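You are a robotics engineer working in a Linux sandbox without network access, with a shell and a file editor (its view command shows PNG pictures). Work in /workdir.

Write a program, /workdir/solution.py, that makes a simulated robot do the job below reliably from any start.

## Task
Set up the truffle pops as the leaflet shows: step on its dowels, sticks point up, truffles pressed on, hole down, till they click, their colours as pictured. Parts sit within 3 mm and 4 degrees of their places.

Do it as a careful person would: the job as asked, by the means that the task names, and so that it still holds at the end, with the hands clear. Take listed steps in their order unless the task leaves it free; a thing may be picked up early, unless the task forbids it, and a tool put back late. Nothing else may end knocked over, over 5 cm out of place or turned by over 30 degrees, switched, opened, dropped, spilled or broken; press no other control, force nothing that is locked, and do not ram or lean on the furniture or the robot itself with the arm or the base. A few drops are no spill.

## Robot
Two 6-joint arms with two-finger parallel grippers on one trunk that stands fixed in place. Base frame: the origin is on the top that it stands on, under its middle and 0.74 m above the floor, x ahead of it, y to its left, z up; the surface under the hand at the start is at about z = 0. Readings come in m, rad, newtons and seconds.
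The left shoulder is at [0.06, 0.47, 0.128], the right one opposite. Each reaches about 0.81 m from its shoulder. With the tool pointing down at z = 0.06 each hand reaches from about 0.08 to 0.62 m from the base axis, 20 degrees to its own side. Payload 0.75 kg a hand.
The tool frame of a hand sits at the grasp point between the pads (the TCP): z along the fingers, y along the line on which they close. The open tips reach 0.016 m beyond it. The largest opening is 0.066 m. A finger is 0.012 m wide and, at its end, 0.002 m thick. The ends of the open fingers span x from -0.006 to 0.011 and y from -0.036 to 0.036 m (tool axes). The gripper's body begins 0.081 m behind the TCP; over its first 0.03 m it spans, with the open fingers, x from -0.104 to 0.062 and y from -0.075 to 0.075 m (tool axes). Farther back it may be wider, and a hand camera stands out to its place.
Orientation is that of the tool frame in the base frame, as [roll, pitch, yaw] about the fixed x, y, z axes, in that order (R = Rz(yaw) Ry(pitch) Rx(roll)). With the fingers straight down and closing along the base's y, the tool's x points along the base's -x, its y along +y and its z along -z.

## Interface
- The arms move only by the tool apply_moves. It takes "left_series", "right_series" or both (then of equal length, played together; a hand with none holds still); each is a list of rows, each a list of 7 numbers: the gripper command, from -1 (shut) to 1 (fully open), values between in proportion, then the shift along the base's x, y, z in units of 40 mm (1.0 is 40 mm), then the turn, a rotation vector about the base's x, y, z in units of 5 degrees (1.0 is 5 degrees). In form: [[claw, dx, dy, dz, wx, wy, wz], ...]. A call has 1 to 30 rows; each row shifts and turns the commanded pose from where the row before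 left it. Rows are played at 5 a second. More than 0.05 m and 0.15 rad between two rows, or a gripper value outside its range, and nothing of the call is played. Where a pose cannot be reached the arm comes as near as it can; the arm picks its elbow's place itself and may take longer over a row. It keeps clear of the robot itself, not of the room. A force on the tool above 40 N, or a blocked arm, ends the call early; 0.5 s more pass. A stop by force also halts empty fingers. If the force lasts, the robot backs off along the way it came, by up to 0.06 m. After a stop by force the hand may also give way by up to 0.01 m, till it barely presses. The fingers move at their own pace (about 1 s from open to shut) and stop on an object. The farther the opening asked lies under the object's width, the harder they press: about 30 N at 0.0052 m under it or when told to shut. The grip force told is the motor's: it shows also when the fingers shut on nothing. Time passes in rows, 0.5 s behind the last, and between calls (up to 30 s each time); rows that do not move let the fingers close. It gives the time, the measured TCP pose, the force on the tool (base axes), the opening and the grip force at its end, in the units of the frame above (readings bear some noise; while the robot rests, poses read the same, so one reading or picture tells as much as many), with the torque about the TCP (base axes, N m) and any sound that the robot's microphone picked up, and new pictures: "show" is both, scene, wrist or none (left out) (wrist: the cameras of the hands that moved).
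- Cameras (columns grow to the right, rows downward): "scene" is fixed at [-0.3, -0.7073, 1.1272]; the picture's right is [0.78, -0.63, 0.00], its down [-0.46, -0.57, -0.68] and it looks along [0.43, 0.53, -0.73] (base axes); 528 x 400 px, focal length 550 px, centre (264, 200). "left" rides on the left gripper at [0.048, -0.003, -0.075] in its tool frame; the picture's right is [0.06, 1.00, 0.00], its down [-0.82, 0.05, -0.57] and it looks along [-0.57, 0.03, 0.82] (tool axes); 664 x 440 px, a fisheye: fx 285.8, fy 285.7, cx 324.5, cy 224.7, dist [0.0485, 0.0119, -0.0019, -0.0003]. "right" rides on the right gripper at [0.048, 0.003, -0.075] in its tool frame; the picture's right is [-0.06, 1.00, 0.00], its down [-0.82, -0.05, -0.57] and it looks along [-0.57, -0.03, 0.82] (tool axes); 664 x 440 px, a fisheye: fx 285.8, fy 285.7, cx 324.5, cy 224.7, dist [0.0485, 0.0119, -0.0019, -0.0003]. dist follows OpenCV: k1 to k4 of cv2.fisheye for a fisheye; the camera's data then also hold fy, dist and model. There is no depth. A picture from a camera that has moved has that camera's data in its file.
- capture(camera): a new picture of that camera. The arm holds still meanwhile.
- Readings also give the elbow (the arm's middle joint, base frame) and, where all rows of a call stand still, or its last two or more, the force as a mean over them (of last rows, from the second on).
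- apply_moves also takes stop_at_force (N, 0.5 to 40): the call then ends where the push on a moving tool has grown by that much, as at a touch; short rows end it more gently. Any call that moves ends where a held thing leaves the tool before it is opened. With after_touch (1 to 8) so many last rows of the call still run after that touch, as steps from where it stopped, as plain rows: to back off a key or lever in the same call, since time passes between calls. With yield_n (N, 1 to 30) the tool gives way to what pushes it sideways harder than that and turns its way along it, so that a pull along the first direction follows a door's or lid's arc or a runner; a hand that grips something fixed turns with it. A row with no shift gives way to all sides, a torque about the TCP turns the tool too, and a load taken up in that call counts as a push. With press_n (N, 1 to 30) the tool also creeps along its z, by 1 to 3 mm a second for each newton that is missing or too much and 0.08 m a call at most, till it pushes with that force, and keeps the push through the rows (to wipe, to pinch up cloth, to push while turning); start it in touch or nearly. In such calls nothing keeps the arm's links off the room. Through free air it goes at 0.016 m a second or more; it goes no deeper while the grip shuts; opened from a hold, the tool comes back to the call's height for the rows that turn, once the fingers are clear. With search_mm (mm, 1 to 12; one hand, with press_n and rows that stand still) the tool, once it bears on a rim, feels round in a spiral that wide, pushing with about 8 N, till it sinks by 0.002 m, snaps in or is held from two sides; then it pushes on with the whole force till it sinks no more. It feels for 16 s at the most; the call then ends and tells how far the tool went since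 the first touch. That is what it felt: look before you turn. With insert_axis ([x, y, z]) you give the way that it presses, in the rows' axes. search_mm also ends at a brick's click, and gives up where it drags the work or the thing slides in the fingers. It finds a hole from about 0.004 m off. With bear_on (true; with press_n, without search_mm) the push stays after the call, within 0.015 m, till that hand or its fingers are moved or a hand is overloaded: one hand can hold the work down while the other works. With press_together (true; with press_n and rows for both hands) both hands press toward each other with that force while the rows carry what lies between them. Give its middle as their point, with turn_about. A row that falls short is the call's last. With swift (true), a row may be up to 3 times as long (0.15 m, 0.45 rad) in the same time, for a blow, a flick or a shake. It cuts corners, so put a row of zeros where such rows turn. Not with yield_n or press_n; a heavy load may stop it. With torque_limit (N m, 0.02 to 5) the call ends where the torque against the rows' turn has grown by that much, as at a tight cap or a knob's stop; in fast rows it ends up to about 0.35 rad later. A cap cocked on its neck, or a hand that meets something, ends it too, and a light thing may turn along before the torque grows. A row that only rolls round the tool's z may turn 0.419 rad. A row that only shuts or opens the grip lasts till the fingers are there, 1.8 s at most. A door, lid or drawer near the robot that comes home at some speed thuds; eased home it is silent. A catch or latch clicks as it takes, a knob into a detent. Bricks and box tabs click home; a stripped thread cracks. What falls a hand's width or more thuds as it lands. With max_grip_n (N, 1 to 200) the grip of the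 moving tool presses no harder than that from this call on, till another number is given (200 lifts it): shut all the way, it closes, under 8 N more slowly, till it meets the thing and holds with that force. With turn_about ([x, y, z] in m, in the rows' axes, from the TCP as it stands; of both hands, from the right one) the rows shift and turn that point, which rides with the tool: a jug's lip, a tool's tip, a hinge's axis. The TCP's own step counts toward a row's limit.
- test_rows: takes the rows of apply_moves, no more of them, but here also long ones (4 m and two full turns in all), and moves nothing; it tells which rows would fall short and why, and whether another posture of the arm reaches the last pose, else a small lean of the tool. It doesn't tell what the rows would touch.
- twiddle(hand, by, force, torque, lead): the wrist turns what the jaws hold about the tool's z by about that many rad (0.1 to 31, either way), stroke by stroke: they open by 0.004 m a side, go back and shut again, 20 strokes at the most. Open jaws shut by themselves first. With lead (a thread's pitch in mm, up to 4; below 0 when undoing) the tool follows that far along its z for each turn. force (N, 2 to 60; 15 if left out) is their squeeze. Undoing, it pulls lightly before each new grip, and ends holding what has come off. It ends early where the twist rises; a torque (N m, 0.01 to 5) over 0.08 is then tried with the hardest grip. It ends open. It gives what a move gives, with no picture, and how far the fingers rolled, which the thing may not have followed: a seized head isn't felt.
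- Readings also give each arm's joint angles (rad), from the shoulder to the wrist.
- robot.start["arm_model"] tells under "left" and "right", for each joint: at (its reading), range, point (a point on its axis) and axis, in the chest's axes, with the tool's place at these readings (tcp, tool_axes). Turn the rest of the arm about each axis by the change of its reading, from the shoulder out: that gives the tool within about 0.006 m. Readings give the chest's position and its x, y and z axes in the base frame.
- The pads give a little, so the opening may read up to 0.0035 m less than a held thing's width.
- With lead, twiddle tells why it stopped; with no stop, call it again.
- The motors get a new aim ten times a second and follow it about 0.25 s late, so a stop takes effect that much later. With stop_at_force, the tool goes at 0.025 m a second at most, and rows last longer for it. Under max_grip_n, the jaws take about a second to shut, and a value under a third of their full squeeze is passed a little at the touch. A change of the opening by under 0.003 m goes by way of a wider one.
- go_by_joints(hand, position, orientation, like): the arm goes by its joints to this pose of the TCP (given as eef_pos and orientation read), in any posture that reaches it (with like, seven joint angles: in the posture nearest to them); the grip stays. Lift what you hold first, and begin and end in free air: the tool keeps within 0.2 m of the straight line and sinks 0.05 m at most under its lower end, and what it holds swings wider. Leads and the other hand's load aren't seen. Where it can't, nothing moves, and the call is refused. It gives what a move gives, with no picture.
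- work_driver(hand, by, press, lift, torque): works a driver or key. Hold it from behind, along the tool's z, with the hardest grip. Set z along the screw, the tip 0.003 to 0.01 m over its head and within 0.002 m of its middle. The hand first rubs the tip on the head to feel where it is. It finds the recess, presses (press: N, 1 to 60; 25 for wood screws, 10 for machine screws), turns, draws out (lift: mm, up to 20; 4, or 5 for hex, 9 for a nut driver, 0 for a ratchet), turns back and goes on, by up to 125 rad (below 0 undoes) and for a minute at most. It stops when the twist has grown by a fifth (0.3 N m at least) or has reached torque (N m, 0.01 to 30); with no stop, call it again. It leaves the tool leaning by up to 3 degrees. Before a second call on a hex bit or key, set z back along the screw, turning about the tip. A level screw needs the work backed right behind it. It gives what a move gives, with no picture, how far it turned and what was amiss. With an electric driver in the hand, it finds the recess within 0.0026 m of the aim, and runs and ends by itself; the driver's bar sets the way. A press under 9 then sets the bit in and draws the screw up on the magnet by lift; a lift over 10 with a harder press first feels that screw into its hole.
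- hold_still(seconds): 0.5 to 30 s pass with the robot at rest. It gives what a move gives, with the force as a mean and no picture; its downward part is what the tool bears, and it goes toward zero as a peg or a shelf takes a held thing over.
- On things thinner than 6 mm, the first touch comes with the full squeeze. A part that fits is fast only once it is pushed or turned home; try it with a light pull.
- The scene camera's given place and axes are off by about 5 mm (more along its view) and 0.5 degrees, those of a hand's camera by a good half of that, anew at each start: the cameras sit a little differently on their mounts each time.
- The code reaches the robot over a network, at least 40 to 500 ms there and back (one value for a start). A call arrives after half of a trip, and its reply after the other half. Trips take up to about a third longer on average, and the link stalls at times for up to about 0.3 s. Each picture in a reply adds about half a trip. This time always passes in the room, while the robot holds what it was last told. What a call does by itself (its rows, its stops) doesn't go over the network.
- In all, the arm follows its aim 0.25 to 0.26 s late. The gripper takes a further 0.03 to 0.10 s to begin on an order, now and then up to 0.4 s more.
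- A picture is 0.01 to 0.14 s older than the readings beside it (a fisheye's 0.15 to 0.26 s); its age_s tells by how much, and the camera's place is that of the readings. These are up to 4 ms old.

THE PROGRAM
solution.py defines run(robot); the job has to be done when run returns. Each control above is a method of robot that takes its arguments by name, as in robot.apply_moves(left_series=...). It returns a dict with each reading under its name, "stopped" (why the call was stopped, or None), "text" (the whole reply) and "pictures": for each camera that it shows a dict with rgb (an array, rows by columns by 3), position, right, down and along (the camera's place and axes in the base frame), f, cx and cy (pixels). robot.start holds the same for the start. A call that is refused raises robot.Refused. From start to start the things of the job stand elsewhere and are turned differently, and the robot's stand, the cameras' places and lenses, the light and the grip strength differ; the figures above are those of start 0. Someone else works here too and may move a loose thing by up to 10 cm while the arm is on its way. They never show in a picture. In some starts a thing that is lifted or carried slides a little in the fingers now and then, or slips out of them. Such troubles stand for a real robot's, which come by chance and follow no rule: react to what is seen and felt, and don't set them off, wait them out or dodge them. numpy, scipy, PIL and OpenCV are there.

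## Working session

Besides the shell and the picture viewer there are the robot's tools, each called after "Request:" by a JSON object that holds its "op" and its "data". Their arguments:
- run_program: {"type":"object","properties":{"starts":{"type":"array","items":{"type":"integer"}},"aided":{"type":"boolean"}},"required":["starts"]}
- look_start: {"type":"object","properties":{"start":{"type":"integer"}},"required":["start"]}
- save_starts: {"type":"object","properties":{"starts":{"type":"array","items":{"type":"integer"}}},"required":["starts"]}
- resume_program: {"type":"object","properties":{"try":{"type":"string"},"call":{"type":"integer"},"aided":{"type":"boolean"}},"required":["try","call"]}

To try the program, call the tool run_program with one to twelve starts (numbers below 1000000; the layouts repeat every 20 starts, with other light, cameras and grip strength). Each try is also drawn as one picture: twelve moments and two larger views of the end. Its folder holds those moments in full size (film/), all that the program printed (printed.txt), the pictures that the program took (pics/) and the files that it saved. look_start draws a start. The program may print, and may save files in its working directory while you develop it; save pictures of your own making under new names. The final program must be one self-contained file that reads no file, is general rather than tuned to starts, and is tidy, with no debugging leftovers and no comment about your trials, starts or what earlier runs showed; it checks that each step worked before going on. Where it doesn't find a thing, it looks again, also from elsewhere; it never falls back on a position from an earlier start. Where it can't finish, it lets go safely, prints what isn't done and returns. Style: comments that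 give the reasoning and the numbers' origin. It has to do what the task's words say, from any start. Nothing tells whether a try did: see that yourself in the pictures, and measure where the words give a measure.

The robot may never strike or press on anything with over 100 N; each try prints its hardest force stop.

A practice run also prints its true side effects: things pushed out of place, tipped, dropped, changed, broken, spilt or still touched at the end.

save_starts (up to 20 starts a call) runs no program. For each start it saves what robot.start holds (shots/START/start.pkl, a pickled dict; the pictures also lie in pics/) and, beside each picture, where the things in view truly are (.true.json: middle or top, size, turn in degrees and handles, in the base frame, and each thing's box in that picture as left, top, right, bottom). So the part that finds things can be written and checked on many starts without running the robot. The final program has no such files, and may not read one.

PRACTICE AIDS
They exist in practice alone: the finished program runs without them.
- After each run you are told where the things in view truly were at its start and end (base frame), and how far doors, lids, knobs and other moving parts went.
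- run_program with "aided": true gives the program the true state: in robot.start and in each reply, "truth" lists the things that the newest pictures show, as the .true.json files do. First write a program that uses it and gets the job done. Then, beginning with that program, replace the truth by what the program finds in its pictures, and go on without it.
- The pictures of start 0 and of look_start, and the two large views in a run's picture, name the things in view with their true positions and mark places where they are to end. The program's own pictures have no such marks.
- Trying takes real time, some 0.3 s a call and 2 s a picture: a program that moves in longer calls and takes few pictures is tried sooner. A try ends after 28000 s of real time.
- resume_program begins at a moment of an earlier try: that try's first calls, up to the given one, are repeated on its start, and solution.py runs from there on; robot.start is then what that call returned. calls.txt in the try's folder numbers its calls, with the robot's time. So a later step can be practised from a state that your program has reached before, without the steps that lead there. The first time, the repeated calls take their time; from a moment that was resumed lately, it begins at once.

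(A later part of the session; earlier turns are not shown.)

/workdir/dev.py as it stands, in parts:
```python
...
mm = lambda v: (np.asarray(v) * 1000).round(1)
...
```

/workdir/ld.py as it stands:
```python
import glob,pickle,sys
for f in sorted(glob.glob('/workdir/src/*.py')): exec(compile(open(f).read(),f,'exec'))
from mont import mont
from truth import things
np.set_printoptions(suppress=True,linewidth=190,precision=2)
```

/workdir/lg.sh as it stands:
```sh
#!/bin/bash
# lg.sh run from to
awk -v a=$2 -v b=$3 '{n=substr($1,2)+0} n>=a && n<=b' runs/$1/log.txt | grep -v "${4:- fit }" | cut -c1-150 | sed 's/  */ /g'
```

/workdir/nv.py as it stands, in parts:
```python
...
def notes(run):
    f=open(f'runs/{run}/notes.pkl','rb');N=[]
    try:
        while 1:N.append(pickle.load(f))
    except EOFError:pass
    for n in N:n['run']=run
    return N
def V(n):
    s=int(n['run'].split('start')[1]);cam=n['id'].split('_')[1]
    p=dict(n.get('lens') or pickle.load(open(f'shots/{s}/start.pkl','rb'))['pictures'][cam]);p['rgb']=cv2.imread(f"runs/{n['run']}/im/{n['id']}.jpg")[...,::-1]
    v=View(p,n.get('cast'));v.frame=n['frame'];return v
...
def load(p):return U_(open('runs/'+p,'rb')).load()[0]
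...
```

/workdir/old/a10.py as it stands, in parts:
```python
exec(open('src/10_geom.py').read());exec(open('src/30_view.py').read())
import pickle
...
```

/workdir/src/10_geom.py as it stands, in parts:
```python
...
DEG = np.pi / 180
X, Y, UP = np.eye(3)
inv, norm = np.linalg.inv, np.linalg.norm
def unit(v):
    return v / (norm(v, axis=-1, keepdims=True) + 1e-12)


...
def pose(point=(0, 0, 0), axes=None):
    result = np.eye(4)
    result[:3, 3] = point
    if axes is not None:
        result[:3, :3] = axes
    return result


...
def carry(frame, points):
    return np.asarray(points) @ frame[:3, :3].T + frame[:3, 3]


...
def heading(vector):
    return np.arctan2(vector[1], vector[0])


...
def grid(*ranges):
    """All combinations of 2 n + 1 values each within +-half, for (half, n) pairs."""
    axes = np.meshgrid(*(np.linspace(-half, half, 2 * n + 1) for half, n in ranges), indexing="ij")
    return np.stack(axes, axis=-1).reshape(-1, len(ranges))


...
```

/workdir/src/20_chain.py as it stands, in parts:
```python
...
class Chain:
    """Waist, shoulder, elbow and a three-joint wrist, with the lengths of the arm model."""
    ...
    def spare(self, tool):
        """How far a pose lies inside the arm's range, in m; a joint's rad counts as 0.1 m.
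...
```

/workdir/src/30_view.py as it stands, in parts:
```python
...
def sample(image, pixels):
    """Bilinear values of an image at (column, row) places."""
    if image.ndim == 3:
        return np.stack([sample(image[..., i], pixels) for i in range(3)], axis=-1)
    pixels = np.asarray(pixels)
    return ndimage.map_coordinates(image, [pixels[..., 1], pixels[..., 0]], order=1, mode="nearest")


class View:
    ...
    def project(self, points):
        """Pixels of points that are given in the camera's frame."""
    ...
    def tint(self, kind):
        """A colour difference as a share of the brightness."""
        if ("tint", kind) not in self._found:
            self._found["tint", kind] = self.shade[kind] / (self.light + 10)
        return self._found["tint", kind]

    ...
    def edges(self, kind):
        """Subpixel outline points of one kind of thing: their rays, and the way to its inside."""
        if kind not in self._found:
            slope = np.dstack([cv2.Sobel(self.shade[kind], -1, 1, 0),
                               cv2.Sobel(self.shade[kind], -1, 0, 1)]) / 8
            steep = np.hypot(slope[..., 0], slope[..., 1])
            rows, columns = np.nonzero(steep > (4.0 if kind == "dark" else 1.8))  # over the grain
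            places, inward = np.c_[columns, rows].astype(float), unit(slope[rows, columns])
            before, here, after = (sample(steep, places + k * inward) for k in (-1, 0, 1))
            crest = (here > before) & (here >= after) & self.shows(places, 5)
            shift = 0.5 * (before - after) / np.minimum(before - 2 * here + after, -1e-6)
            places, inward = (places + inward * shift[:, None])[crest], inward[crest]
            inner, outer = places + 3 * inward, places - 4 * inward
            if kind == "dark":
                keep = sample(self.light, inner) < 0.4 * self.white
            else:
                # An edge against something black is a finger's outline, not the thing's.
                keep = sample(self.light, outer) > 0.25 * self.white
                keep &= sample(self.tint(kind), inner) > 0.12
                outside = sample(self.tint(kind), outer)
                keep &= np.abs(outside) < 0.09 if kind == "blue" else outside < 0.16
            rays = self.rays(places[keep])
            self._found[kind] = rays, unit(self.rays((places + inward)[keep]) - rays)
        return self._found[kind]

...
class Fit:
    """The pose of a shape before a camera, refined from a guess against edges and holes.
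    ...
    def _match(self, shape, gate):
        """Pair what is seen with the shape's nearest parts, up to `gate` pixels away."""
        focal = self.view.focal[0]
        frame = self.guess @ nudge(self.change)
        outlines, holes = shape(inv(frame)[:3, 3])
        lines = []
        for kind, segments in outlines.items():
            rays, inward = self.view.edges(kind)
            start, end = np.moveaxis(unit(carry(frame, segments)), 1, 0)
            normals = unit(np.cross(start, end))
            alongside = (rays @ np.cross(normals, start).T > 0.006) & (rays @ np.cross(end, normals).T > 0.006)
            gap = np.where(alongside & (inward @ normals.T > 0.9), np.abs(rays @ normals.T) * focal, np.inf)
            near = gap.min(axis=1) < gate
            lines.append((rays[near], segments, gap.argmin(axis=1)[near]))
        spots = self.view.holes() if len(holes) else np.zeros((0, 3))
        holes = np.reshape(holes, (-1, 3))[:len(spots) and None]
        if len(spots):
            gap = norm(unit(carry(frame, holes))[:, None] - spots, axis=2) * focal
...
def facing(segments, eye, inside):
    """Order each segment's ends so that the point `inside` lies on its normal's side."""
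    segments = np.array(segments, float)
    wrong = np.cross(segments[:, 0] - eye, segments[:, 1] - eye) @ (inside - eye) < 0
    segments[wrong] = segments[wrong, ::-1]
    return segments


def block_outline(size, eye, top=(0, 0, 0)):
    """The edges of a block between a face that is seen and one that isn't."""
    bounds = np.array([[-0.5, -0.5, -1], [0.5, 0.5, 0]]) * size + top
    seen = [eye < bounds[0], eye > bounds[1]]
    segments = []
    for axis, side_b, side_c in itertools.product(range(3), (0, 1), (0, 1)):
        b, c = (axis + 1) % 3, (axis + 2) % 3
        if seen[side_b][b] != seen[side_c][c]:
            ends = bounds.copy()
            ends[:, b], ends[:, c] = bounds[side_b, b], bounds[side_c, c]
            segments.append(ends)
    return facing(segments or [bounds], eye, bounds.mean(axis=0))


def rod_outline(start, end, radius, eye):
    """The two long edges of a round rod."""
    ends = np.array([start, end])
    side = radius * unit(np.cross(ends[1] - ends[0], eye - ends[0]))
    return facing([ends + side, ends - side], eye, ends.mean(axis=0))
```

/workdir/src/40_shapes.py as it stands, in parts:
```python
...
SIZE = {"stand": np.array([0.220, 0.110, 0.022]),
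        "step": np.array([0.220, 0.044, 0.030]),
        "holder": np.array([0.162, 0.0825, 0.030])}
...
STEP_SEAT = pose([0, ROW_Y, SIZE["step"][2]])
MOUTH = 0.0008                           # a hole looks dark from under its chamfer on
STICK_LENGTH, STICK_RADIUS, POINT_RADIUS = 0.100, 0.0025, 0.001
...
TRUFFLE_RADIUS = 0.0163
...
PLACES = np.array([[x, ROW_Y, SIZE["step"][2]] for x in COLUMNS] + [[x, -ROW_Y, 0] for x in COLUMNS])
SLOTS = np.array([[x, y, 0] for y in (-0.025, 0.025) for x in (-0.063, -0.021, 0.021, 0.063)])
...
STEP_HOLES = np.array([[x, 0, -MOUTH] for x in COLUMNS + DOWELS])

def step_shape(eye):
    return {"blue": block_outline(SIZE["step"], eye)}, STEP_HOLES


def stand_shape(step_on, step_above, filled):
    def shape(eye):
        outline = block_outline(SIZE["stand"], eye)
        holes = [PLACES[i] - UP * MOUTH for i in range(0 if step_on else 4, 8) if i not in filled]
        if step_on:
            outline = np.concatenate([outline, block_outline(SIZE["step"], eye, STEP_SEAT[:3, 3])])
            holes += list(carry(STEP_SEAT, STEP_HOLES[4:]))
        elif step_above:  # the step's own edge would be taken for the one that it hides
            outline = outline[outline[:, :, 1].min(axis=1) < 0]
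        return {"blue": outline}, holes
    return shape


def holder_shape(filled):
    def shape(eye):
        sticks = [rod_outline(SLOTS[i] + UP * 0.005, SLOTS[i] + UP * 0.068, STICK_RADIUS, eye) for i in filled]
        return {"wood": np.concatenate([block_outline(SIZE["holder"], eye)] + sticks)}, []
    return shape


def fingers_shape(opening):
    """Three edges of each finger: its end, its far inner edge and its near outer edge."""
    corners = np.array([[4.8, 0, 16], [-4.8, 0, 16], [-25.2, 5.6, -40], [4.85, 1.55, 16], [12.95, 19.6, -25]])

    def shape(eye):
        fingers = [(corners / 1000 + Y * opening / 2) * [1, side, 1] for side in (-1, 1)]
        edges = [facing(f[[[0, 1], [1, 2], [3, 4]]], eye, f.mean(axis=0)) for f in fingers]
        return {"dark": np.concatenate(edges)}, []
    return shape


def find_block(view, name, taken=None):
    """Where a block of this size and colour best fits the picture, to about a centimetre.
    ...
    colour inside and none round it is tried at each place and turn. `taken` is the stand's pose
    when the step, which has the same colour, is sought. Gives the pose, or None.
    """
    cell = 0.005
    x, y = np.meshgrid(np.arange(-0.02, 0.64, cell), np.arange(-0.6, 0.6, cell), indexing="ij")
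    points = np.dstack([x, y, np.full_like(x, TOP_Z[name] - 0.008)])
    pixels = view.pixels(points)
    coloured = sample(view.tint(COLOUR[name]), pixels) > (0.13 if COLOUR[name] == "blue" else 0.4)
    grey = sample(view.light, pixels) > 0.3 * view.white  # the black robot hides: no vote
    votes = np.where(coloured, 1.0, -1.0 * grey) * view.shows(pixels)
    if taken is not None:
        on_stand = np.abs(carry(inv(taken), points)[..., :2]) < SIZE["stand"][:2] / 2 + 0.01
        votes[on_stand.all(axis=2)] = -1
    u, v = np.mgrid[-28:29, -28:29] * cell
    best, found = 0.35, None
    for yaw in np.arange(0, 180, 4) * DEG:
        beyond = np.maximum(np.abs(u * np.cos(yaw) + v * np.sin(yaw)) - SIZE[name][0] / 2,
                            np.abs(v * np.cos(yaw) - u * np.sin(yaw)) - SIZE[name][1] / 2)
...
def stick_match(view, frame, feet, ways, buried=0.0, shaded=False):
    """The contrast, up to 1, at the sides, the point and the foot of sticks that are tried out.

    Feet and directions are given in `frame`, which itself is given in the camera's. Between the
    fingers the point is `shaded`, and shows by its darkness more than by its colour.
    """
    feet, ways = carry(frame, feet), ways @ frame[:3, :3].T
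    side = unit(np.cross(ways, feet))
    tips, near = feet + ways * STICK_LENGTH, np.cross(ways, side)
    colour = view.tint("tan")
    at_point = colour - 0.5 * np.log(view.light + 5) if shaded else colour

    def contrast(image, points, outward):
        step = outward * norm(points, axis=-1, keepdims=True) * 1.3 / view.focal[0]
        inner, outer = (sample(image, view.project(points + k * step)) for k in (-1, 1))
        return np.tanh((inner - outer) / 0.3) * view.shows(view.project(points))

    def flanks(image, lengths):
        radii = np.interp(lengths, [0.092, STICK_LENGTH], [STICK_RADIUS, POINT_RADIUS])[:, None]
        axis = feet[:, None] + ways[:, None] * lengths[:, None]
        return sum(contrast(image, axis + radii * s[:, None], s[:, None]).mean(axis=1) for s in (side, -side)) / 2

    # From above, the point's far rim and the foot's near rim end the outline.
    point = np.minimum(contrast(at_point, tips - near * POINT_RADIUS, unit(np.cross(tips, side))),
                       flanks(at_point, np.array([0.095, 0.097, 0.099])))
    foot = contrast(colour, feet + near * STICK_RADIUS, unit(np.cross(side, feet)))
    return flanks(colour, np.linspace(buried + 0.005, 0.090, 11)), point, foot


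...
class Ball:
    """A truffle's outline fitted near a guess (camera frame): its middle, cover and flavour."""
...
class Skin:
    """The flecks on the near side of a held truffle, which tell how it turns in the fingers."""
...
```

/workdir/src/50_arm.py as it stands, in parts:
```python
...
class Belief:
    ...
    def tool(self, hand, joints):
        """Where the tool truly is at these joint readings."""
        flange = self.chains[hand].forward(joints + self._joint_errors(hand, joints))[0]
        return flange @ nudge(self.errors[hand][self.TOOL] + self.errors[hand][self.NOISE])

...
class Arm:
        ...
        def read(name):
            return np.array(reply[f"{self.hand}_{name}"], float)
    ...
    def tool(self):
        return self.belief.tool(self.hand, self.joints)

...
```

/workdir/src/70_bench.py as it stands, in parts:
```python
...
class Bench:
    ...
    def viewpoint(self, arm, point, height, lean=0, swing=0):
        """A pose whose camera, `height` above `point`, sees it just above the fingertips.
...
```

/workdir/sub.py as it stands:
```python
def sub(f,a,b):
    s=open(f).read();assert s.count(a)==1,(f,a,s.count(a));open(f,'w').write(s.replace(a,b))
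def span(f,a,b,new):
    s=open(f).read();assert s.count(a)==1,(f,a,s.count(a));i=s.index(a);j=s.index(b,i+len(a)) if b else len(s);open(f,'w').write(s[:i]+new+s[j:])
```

View /workdir/v/m.png

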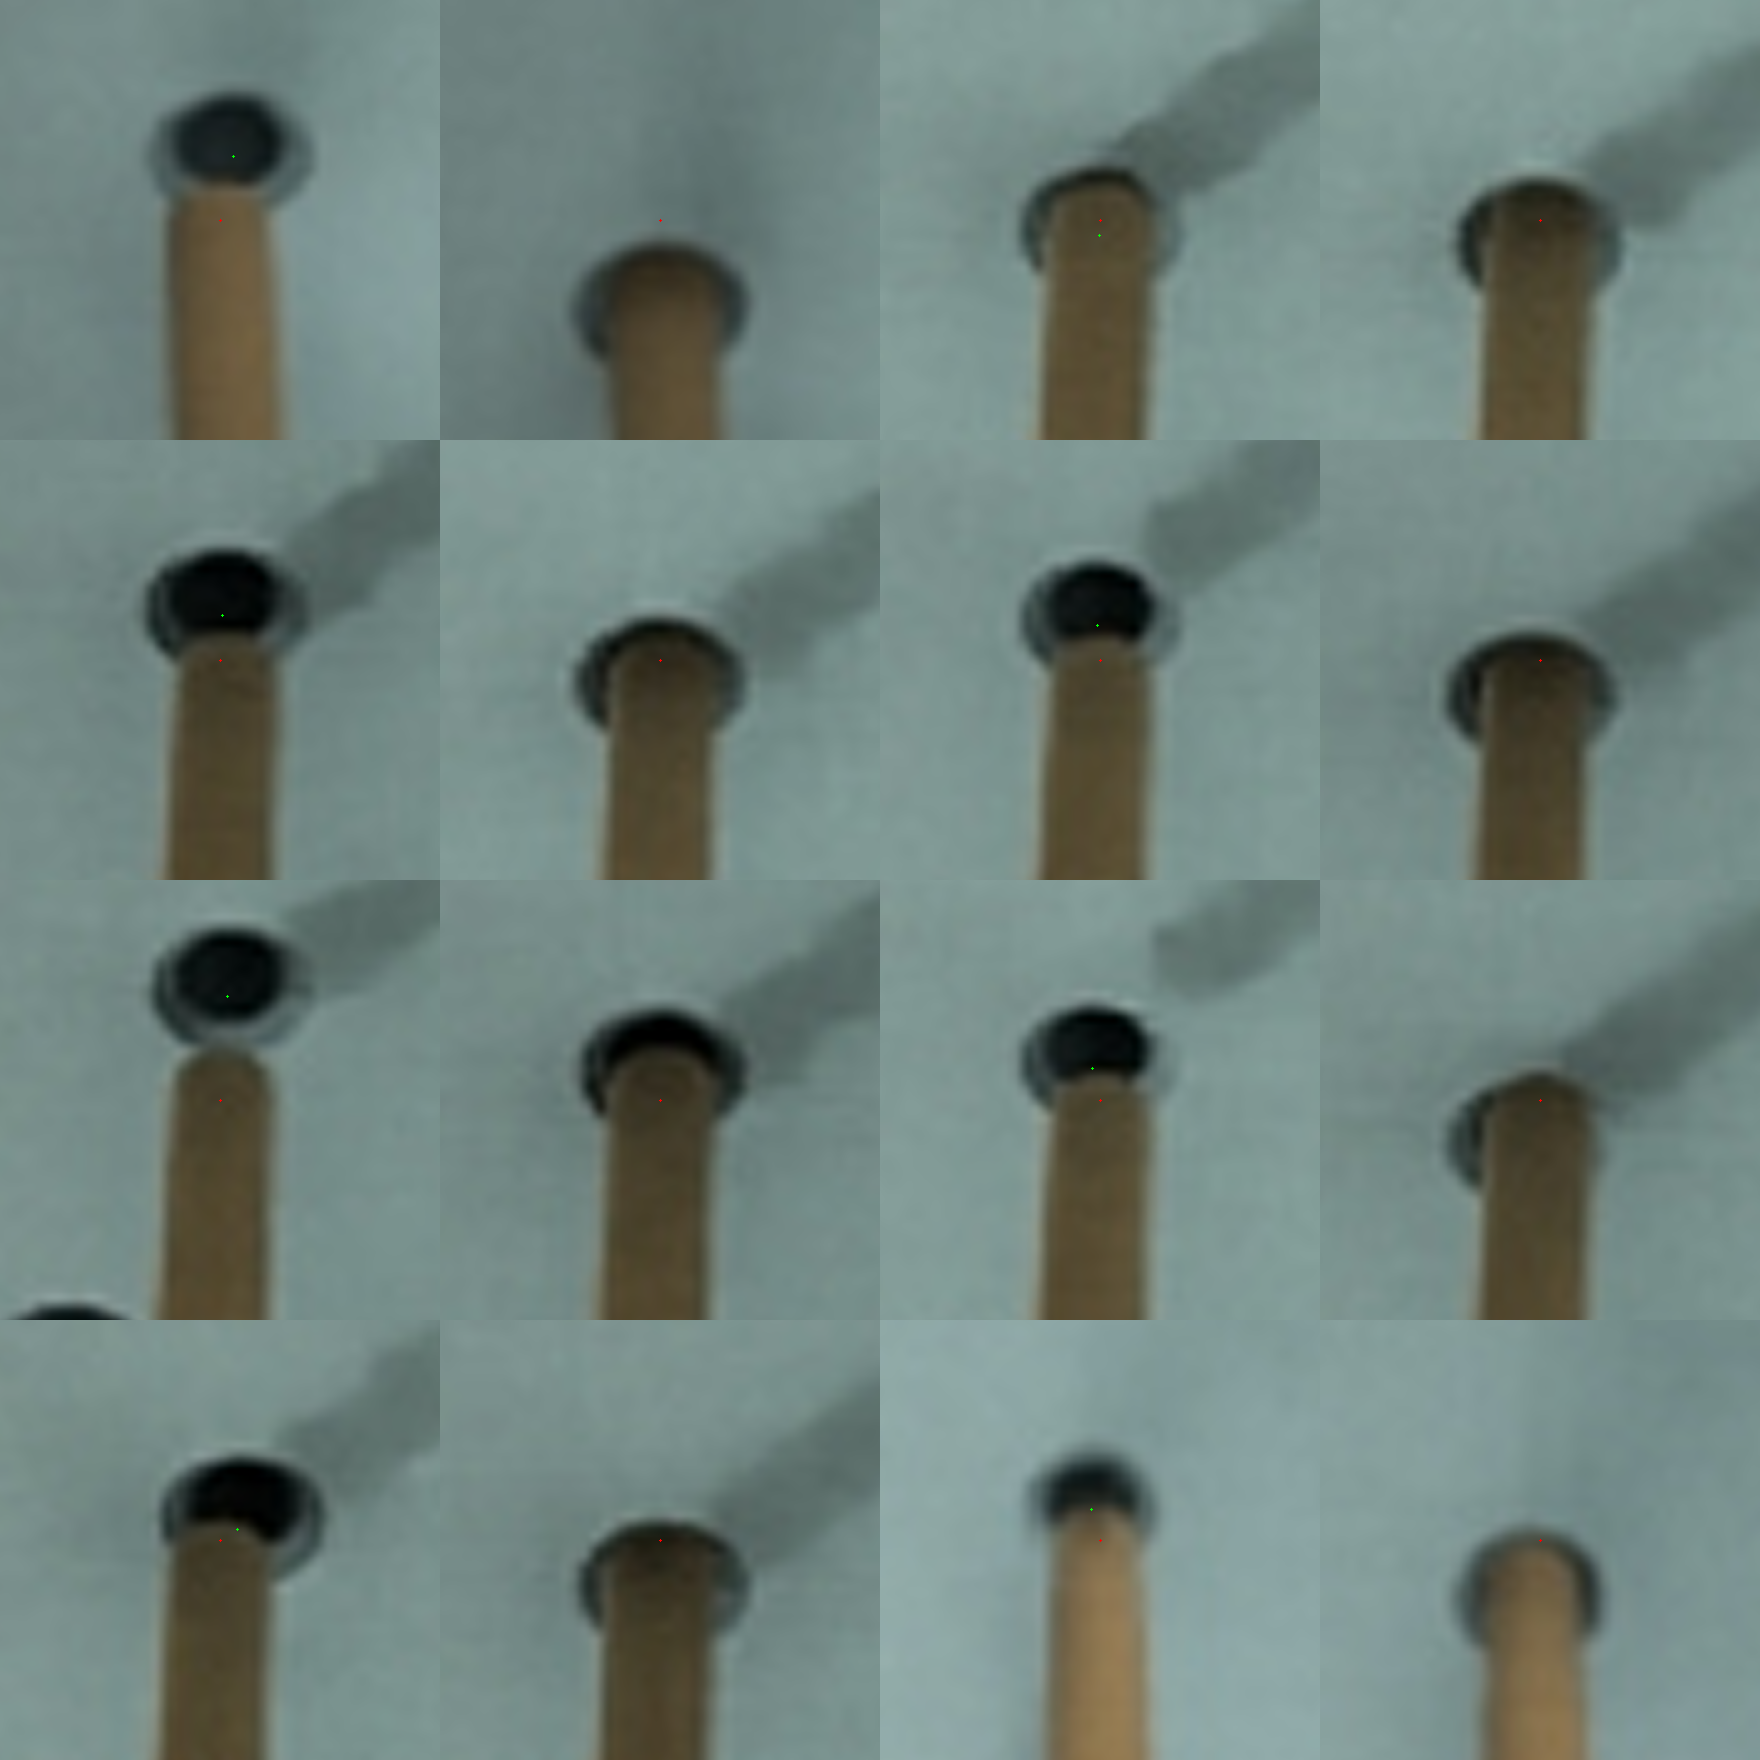

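```bash
cd /workdir && cp -r src src013
cat > e.py <<'E'
from sub import *
f='src/30_view.py'
sub(f,'''                # An edge against something black is a finger's outline, not the thing's.
                keep = sample(self.light, outer) > 0.25 * self.white
''','''                # An edge against something black is a finger's outline, not the thing's. Only
                # truffles are seen against the deep shadow under the hand.
                keep = sample(self.light, outer) > (0.08 if kind == "warm" else 0.25) * self.white
''')
span(f,'def block_outline(','def rod_outline','''def block_bounds(size, top=(0, 0, 0)):
    return np.array([[-0.5, -0.5, -1], [0.5, 0.5, 0]]) * size + top


def block_outline(bounds, eye):
    """The edges of a block between a face that is seen and one that isn't."""
    seen = [eye < bounds[0], eye > bounds[1]]
    segments = []
    for axis, side_b, side_c in itertools.product(range(3), (0, 1), (0, 1)):
        b, c = (axis + 1) % 3, (axis + 2) % 3
        if seen[side_b][b] != seen[side_c][c]:
            ends = bounds.copy()
            ends[:, b], ends[:, c] = bounds[side_b, b], bounds[side_c, c]
            segments.append(ends)
    return facing(segments or [bounds], eye, bounds.mean(axis=0))


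def beside(segments, bounds, eye):
    """Those pieces of the segments that are seen neither behind nor against a block."""
    cuts = [np.linspace(start, end, int(norm(end - start) / 0.02) + 2) for start, end in segments]
    pieces = np.concatenate([np.stack([points[:-1], points[1:]], axis=1) for points in cuts])
    passes = (bounds[:, None] - eye) / (pieces.mean(axis=1) - eye + 1e-9)
    return pieces[passes.min(axis=0).max(axis=1) > passes.max(axis=0).min(axis=1) + 1e-3]


''')
f='src/40_shapes.py'
span(f,'def step_shape(eye):','def fingers_shape','''def step_shape(eye):
    return {"blue": block_outline(block_bounds(SIZE["step"]), eye)}, STEP_HOLES


def sticks_outline(mouths, length, eye):
    return [edge for mouth in mouths for edge in rod_outline(mouth, mouth + UP * length, STICK_RADIUS, eye)]


def stand_shape(step_on, step_above, filled):
    base, step = block_bounds(SIZE["stand"]), block_bounds(SIZE["step"], STEP_SEAT[:3, 3])

    def shape(eye):
        outline = block_outline(base, eye)
        holes = [PLACES[i] - UP * MOUTH for i in range(0 if step_on else 4, 8) if i not in filled]
        if step_on:
            outline = np.concatenate([beside(outline, step, eye), beside(block_outline(step, eye), base, eye)])
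            holes += list(carry(STEP_SEAT, STEP_HOLES[4:]))
        elif step_above:  # the step's own edge would be taken for the one that it hides
            outline = outline[outline[:, :, 1].min(axis=1) < 0]
        # The sticks lean in these loose holes, so only their lowest part counts.
        return {"blue": outline, "wood": np.array(sticks_outline(PLACES[list(filled)], 0.02, eye))}, holes
    return shape


def holder_shape(filled):
    def shape(eye):
        outline = block_outline(block_bounds(SIZE["holder"]), eye)
        return {"wood": np.array([*outline, *sticks_outline(SLOTS[list(filled)], 0.068, eye)])}, []
    return shape


''')
sub(f,'''    grey = sample(view.light, pixels) > 0.3 * view.white  # the black robot hides: no vote
''','''    # The black robot and the pops may hide it: they have no vote.
    grey = (sample(view.light, pixels) > 0.3 * view.white) & (sample(view.tint("warm"), pixels) < 0.12)
''')
sub(f,"foot = contrast(colour, feet","foot = contrast(view.shade[\"tan\"] / (0.4 * view.white), feet")
sub(f,"""    # From above, the point's far rim and the foot's near rim end the outline.
""","""    # From above, the point's far rim and the foot's near rim end the outline. The foot may be
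    # seen against a black hole, into which a mere share of colour would spread.
""")
sub('src/30_view.py','''        for kind, segments in outlines.items():
''','''        for kind, segments in outlines.items():
            if len(segments) == 0:
                continue
''')
E
python3 e.py
cat > t1.py <<'E'
from nv import *
import os,re
# ball cover old/new, and stand fits at the 'point' notes with wide prior
for s in (7,9,10,14):
    run=f'013_start{s}';N=notes(run);log=open(f'runs/{run}/log.txt').read();ck=sorted(int(c[:-4]) for c in os.listdir(f'runs/{run}/ck'))
    for m in re.finditer(r"\[(\d+) \d+\] SETBACK the (\w+) truffle isn't where",log):
        c=int(m[1]);j=load(f'{run}/ck/{c}.pkl');f=glob.glob(f'runs/{run}/im/{c:04d}*')[0];a=j.arms['right' in f]
        n=[n for n in N if n['id'].endswith(a.hand)][0];v=V({**n,'id':os.path.basename(f)[:-4],'frame':a.view.frame})
        t=min(j.truffles,key=lambda t:norm(t.middle-a.tool[:3,3]));b=Ball(v,carry(inv(v.frame),t.middle),25);print(s,c,m[2],b.cover,b.flavour,mm(carry(v.frame,b.middle)-t.middle),a.load)
    for n in N:
        c=int(n['id'][:4])
        if n['tag']=='point':
            j=load(f'{run}/ck/{max(k for k in ck if k<c)}.pkl')
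            if len(j.filled['stand'])<8:continue
            p=int(re.search(r'\[%d \d+\] +point (\d)'%c,log)[1]);v=V(n);T=n['T0']@pose(UP*.018-PLACES[p]);o=''
            for fl in ((),range(8)):
                sh=stand_shape(1,0,fl);F=Fit(v,lambda e:(sh(e)[0],sh(e)[1][-2:]),T,np.diag(np.square([.005,.005,.005,.02,.02,.03])),15)
                o+=f' | e{F.edge_count} h{F.hole_count} {mm(F.change[:3])} {(F.change[3:]/DEG).round(1)} sz{mm(F.spread[2,2]**.5)}'
            print(s,c,p,o,re.search(r'\[%d \d+\] +point.*?(d\[.*?\]|None)'%c,log)[1])
n=[n for n in notes('013_start7') if n['id'].endswith('left')][0];j=load('013_start7/ck/419.pkl');a=j.arms[0];mid,l=j.blocks['stand'][:3,3],j.blocks['stand'][:3,0]
ac=(heading(l)-heading(mid-a.chain.shoulder))%np.pi-np.pi/2
v=V({**n,'id':'0425_left','frame':j.viewpoint(a,mid,.24,0,np.clip(ac/DEG,-70,70))@a.mount});print(find_block(v,'stand'),mid)
E
python3 t1.py | sed 's/  */ /g'
```

```text
7 309 almond 0.75 almond [-1.1 0.8 -0.3] <ld.Load object at 0x7eff013a8830>
7 419 raspberry 0.75 raspberry [-0.9 -0.7 0.8] <ld.Load object at 0x7eff013a0050>
7 341 3 | e302 h1 [ 0.1 -0. -0.3] [-0.2 -0. -0. ] sz0.8 | e326 h1 [ 0.1 -0. -0.3] [-0.2 -0. -0. ] sz0.7 d[ 0.8 -1. 0.4]
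7 364 2 | e284 h0 [-0. -0. -0.6] [-0.5 0.2 -0. ] sz0.8 | e337 h0 [ 1.6 -0. -0.7] [-0.5 0.1 0. ] sz0.7 d[ 1.5 -1.3 1.2]
7 383 1 | e273 h1 [-0. -0. 0.1] [ 0.1 -0. -0. ] sz0.8 | e341 h1 [-0.2 -0. 0.2] [ 0.2 0.1 -0.1] sz0.7 d[ 1.8 -1.4 0.7]
7 404 0 | e285 h0 [ 0. 0. -0.2] [ 0. -0.1 0. ] sz0.8 | e303 h0 [-0.7 -0.2 0.2] [ 0.3 -0.3 -0.1] sz0.8 d[ 2.1 -1.9 0.9]
9 380 almond 0.5 almond [ 0.5 -1.1 -0.7] <ld.Load object at 0x7eff019aa8b0>
9 409 almond 0.0 None [-0. 0. 0.] None
9 190 0 | e276 h0 [ 0. 0. -0.1] [-0.2 -0. -0. ] sz1.0 | e380 h0 [-0. -0.2 -0.4] [-0.2 -0.1 0.1] sz0.6 d[-7.8 2.6 -1.3]
9 212 1 | e365 h1 [-0.1 0.1 -0.1] [-0. -0.4 0.1] sz0.4 | e438 h1 [0.2 0. 0.1] [ 0.2 -0. 0. ] sz0.4 d[-7.6 2.3 -0.3]
9 232 2 | e322 h1 [-0. 0. -0.] [-0. 0.1 -0.1] sz0.7 | e380 h1 [-0.1 0. -0. ] [-0. 0.1 -0.1] sz0.7 d[-8.8 2.3 -0.2]
9 251 3 | e320 h1 [-0.1 -0.1 -0.1] [-0. 0.1 -0. ] sz0.9 | e374 h1 [ 0.1 -0. 0.1] [-0. 0.2 -0. ] sz0.9 d[-10.1 2.3 1.1]
9 293 4 | e383 h2 [-0. 0.1 -0.1] [-0.2 0.1 0. ] sz0.3 | e599 h2 [-0. 0.1 -0. ] [-0.5 0. -0. ] sz0.3 d[-9.9 1.4 -0.6]
9 337 5 | e368 h2 [-0.5 -0.1 -0.5] [ 1. -0.2 0. ] sz0.5 | e478 h2 [-0.4 -0.1 -0.5] [ 1.4 -0. 0.2] sz0.4 d[-9.7 2. 0.7]
9 436 6 | e369 h1 [-0. 0.1 -0.3] [0.4 0.4 0.2] sz0.5 | e451 h1 [-0.3 -0.3 0.2] [1.2 0.3 0.2] sz0.4 d[-9. 4.3 1.2]
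9 496 6 | e403 h1 [-0.4 -0.2 0.8] [0.5 1. 0.2] sz0.5 | e461 h1 [-0.7 -0.4 0.9] [1.1 0.9 0.3] sz0.4 None
9 514 6 | e393 h1 [-0. -0.1 0.2] [0.6 0.4 0.1] sz0.4 | e468 h1 [-0.2 -0.4 0.6] [1.3 0.4 0.2] sz0.4 None
9 532 6 | e389 h1 [-0.5 -0.3 1.2] [0.2 1.2 0.2] sz0.4 | e456 h1 [-0.7 -0.6 1.5] [1. 1.2 0.2] sz0.4 None
10 302 almond 1.0 almond [-0.2 -0.6 1.4] None
10 315 almond 0.7083333333333334 almond [ 0.1 -1.7 0.2] <ld.Load object at 0x7eff014e5d30>
10 192 3 | e287 h1 [-0.2 -0.2 0.6] [-0. -0.1 -0.1] sz2.0 | e314 h1 [-0.1 -0.2 0.6] [-0. -0.1 -0. ] sz1.6 d[-5.6 0.6 -1.5]
10 213 2 | e305 h0 [ 0.4 0. -0.7] [-0.3 -0. -0.1] sz1.2 | e354 h0 [ 0.2 0. -0.7] [-0.3 -0.2 -0.1] sz1.1 d[-5.5 1.4 -1.6]
10 237 1 | e349 h1 [-0. 0. -0.1] [-0.1 -0.1 0. ] sz0.5 | e362 h1 [-0.1 0.1 -0.1] [-0.1 -0.1 0. ] sz0.5 d[-5.9 1.1 -0.8]
10 263 0 | e347 h0 [ 0.1 -0. -0.1] [ 0. 0.1 -0. ] sz1.7 | e388 h0 [-0. -0.1 -0.1] [-0.1 -0. -0.1] sz1.6 d[-6. 2.3 -0.2]
10 286 7 | e389 h1 [-0.1 -0.1 0.2] [ 0.2 -0.1 -0. ] sz0.6 | e522 h1 [-0.1 -0.2 0.2] [ 0.4 -0.2 -0.1] sz0.6 d[-6.3 1.1 -1.2]
10 376 4 | e467 h1 [-0. 0.1 -0.1] [-0. -0.1 -0. ] sz0.4 | e687 h1 [-0.1 0.1 -0.1] [ 0.1 -0.3 -0.1] sz0.3 d[-4.9 1.8 -0.2]
10 397 5 | e381 h2 [-0.1 -0.1 0. ] [0.5 0. 0. ] sz0.3 | e508 h2 [-0.3 -0.1 0. ] [ 0.1 -0.3 -0.1] sz0.3 d[-5.5 1.8 -0.7]
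10 419 6 | e404 h1 [ 0.1 -0.1 0.3] [ 0.5 -0.1 -0.1] sz0.3 | e510 h1 [-0.2 0.1 0.1] [-0. -0.3 -0.1] sz0.3 d[-5.7 1.9 -0.9]
14 226 0 | e288 h1 [ 0.1 -0. -0.1] [-0.2 0.1 0. ] sz0.7 | e408 h1 [ 0.1 -0. -0.2] [-0.3 0. -0. ] sz0.6 d[-1.1 1.2 -0.7]
14 249 1 | e330 h1 [-2.9 -1.8 -5.5] [-0.3 0.1 -0.3] sz1.1 | e380 h1 [-2.9 -1.8 -5.6] [-0.4 0. -0.3] sz0.9 d[-0.8 3.8 -3.1]
14 292 1 | e342 h1 [-2.6 -1.6 -4.9] [-0.9 -0.1 -0.3] sz1.1 | e382 h1 [-2.6 -1.6 -4.9] [-0.9 -0. -0.3] sz1.0 None
14 313 1 | e339 h1 [-2.8 -1.5 -4.9] [-0.8 -0.1 -0.2] sz1.1 | e373 h1 [-2.8 -1.5 -5.1] [-0.9 -0.1 -0.2] sz1.0 None
14 338 1 | e332 h1 [-3.2 -1.7 -5.5] [-0.4 -0.1 -0.2] sz1.1 | e378 h1 [-3.2 -1.7 -5.7] [-0.5 -0. -0.2] sz1.0 None
14 360 1 | e309 h1 [-2.1 -1.1 -4. ] [-0.6 0. -0.1] sz1.1 | e351 h1 [-2.1 -1.1 -4.1] [-0.7 0.1 -0.1] sz0.9 None
[[ 0.1 -0.99 0. 0.19]
 [ 0.99 0.1 0. -0.18]
 [ 0. 0. 1. 0.04]
 [ 0. 0. 0. 1. ]] [ 0.19 -0.16 0.04]
```

```bash
cd /workdir && sed -i 's/PLACES\[list(filled)\], 0.02, eye/PLACES[list(filled)], 0.012, eye/' src/40_shapes.py && cat > sk.py <<'E'
from nv import *
import time,os,re
if not os.path.exists('skp.pkl'):
  P=[]
  for s in (0,1,2,3,7,9,10,14):
    run=f'013_start{s}';N=notes(run);j=load(run+'/ck/'+sorted(os.listdir('runs/'+run+'/ck'))[1]);last=None
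    for n in N:
        if n['tag']=='hole':last=n
        if n['tag']=='thread' and n['kind']=='truffle':
            hand=n['id'][5:];k=int(last['id'][:4])
            while not os.path.exists(f'runs/{run}/im/{k:04d}_{hand}.jpg'):k-=1
            S=[]
            for i in (f'{k:04d}_{hand}',n['id']):
                v=V({**n,'id':i});g=carry(inv(n['frame']),n['T'][:3,3]);b=max((Ball(v,g,r) for r in(12,45)),key=lambda b:b.cover)
                sk=Skin(v,b.middle);S.append(sample(v.rgb,v.project(b.middle+TRUFFLE_RADIUS*sk.ways@sk.axes.T)))
            P.append((s,n['id'],b.flavour,S))
  pickle.dump((P,sk.ways),open('skp.pkl','wb'))
P,W=pickle.load(open('skp.pkl','rb'))
def fl(rgb,a,b,rx,k):
    inside=1.0*(norm(W[...,:2]/[rx,.86],axis=2)<1);light=np.log(rgb.sum(axis=2)+15)*inside
    bl=lambda im,by:cv2.GaussianBlur(im,(0,0),by)/(cv2.GaussianBlur(inside,(0,0),by)+1e-6)*inside
    f=bl(light,a)-bl(light,b)
    if k: f=f-bl(f,b)
    return np.tanh(f/(4*np.median(np.abs(f[inside>0]))))
G_=grid((36,12),(36,12),(36,6));R=Rotation.from_rotvec(G_*DEG).as_matrix();R2=Rotation.from_rotvec(grid((3,3),(3,3),(3,3))*DEG).as_matrix()
def sc(A,B,T,sp):
    near=(W[...,2]<-.6)&(A!=0);w,f=W[near][::sp],A[near][::sp]
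    c=np.rint((T[:,:2]@w.T+1)*45).astype(int);return unit(B[c[:,0],c[:,1]])@unit(f)
for par in ((1.1,3.5,.86,0),(1.1,3.5,.75,0),(1.1,3.5,.75,1),(1.6,4.5,.75,1),(2,6,.75,1)):
    o=[]
    for s,i,fv,S in P:
        if fv!='cocoa':continue
        A,B=(fl(x,*par) for x in S);m=sc(A,B,R,7);b=m.argmax();t=sc(A,B,R2@R[b],2).max()
        m=sc(A,B[::-1],R,7);f=sc(A,B[::-1],R2@R[m.argmax()],2).max()
        o.append(f'{t*100:.0f}/{f*100:.0f}'+('*' if norm(G_[b])>7 else ''))
    print(par,' '.join(o))
E
python3 sk.py
```

```text
(1.1, 3.5, 0.86, 0) 30/20 20/22* 42/34 36/28 45/33 32/15 33/27 35/16 28/17
(1.1, 3.5, 0.75, 0) 31/22 22/21* 50/36 44/30 50/37 39/22 32/23 37/16 33/20
(1.1, 3.5, 0.75, 1) 39/20 32/22 55/28 53/19 59/26 31/14 42/18 34/14 31/17
(1.6, 4.5, 0.75, 1) 37/26 36/26 56/36 46/31 58/36 41/24 36/20 42/20 40/22
(2, 6, 0.75, 1) 30/34* 35/27* 47/47 45/33* 45/42 46/32 32/23* 45/27 38/33
```

```bash
cd /workdir && ./lg.sh 013_start14 105 142 | grep -v socket; grep -B6 "SETBACK" runs/013_start2/log.txt | cut -c1-330; cat plan.py
```

```text
[107 258] grip stick tries 2 miss [-1. 0.8 1.4] opening 0.0037
[107 258] leans [ 0.2 0.3 -0. ] TRUE d[-1. 0.2 -0.9] z0.07 yaw-89.0 tilt0
[109 262] merit 15.4
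[110 265] load moved [ 1.3 -0. 0. ] [ 0. -1. 0.]
[112 269] settle [-1.3 1. 0.6]
[113 271] settle [-0.1 0.7 -0.5]
[114 273] settle [ 0.2 -0.2 -1.9]
[115 275] over [ 0.2 0.4 12.7] [ 0.2 -0.1 0.1] [ 0.8 -1.9 3.3] TRUE d[-0.9 1.3 -2.7] z0.111 yaw-103.0 tilt1
[116 277] over [1.7 1. 3.7] [ 0.9 -1.6 0.2] [ 3.5 -5.9 11.8] TRUE d[-1.2 1.4 -2.9] z0.102 yaw-103.0 tilt2
[117 278] over [1.3 0.7 3.4] [ 0.5 -1.2 0.2] [-3.6 5.7 0.1] TRUE d[-1.4 1.3 -2.7] z0.102 yaw-103.0 tilt2
[118 281] over [2.4 0.7 4.1] [ 0.2 -0.9 0.1] [ 1.1 -2.2 8.3] TRUE d[-1.2 2.2 -3.3] z0.102 yaw-103.0 tilt3
[118 281] SETBACK the stick doesn't go right down
[126 301] merit 15.5
[128 311] load moved [-3.9 -0.6 -1.4] [-0.5 2.8 0. ]
[130 315] load moved [-1. -0.6 -0.5] [-0.5 0.7 0. ]
[130 315] settle [-1.1 0.4 1.7]
[131 317] settle [-0.5 0.6 0.4]
[132 319] settle [-0.3 -0. 1. ]
[133 321] over [ 0.6 0.7 10.7] [-0.3 -0.1 -0. ] [ 0.1 -1.6 2.5] TRUE d[-0.8 0.6 -1.6] z0.111 yaw-103.0 tilt1
[134 323] over [2.2 0.6 1.7] [-0.2 -0.4 0. ] [ 2. -4.7 10.6] TRUE d[-0.8 0.8 -1.7] z0.102 yaw-103.0 tilt2
[137 327] point 0 [-0.6 -0.3 -0. ] 0.5 0.34 TRUE d[-0.7 1.5 0.4] z0.102 yaw-103.0 tilt0
[137 327] merit 25.9
[137 327] STICK left holder 3 -> 7 lean 25
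[141 336] grip stick tries 1 miss [-1.4 -1.2 0.4] opening 0.0035
[141 336] leans [-0. 0.4 -0. ] TRUE d[ 0.8 -0.4 -0.2] z0.07 yaw-90.0 tilt0
[385 1010]    merit 16.4
[386 1017]      ball [ 197.2 -436.2   15.6] 0.209 1.0 dark 0.72 tilt 0 TRUE d[ 3.8  2.2 -0.6] z0.015 yaw172.0 tilt127
[386 1017]    merit 10.5
[386 1017] TRUFFLE right raspberry -> 4 lean 20
[388 1025]      ball [ 197.  -435.8   16.5] 0.143 1.0 dark 0.99 tilt 0 TRUE d[ 4.   1.8 -1.5] z0.015 yaw172.0 tilt127
[389 1027]    >> right hand out of reach, approached as far as the arm can: row 1 (row 1: the arm would meet the robot's body; short by 0.007 m and 0.017 rad)
[389 1027] SETBACK the right arm fell short
from nv import *
import time
G['say']=lambda *a:M.append(a[1]) if a[0]=='   merit' else None
for s in map(int,sys.argv[1:]) if sys.argv[1:] else range(20):
    class R:start=pickle.load(open(f'shots/{s}/start.pkl','rb'))
    j=Job(R);T=things(s);M=[];t0=time.process_time();o=[]
    for t in T:
        c=np.array(t['centre'])
        for n in('stand','step'):
            if n in t['name']:j.blocks[n]=pose([*c[:2],TOP_Z[n]])@spun(t['yaw']*DEG)
        if 'truffle' in t['name']:j.truffles.append(Truffle(c,t['name'].split()[0]))
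    j.blocks['holder']=pose([*np.mean([t['centre'][:2] for t in T if 'stick' in t['name']],0),.044])@spun(np.pi/2)
    j.panel=np.array([max(j.blocks['holder'][0,3]+.2,max(t.middle[0] for t in j.truffles)+.05,j.blocks['step'][0,3]+.07),-.1,.058])
    j.flat=(SPOTS[:,1]>-.08)&(SPOTS[:,0]>.2)
    try:
        a,sp,h=j.plan_step();o.append(f'step {a.hand[0]}{angle(h[:3,2],-UP)/DEG:.0f}({M[-1]:.0f})')
    except Setback as e:o.append(str(e))
    del j.blocks['step'];j.step_on=True
    try:
        while j.due(j.filled['stand']) and len(o)<20:
            a,(n,i),w,p=j.plan_stick();j.filled[n].discard(i);j.filled['stand'].add(p);o.append(f'{a.hand[0]}{n[0]}{i}>{p}/{angle(w[:3,2],-UP)/DEG:.0f}({M[-1]:.0f})')
    except Setback as e:o.append(str(e))
    o.append('\n     ');j.filled={'holder':set(),'stand':set(range(8))}
    while j.due(j.topped):
        p=max(j.due(j.topped),key=lambda p:j.pop(p)[1,3]);t=max(j.truffles,key=lambda t:t.middle[1],default=Truffle(np.array([.45,-.2,.029]),''))
        try:
          for k in range(3):
            a,w=j.plan_truffle(j.arms,t,p);j.truffles=[u for u in j.truffles if u is not t];a.load=Load('truffle',inv(w));m=j.turn_for_pop(a,p,inv(w))[0]
            o.append(f'{a.hand[0]}>{p}/{np.arctan2(-w[2,0],-w[2,2])/DEG:.0f}({M[-1]:.0f},{m*1000:.0f})')
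            if m>-1:break
            t=Truffle(j.plan_rest(a,p)[:3,3],'')
        except Setback as e:o.append(str(e)+str(t.middle));j.truffles=[u for u in j.truffles if u is not t]
        j.topped.add(p)
    print(s,f'{time.process_time()-t0:.0f}s',*o,flush=True)
```

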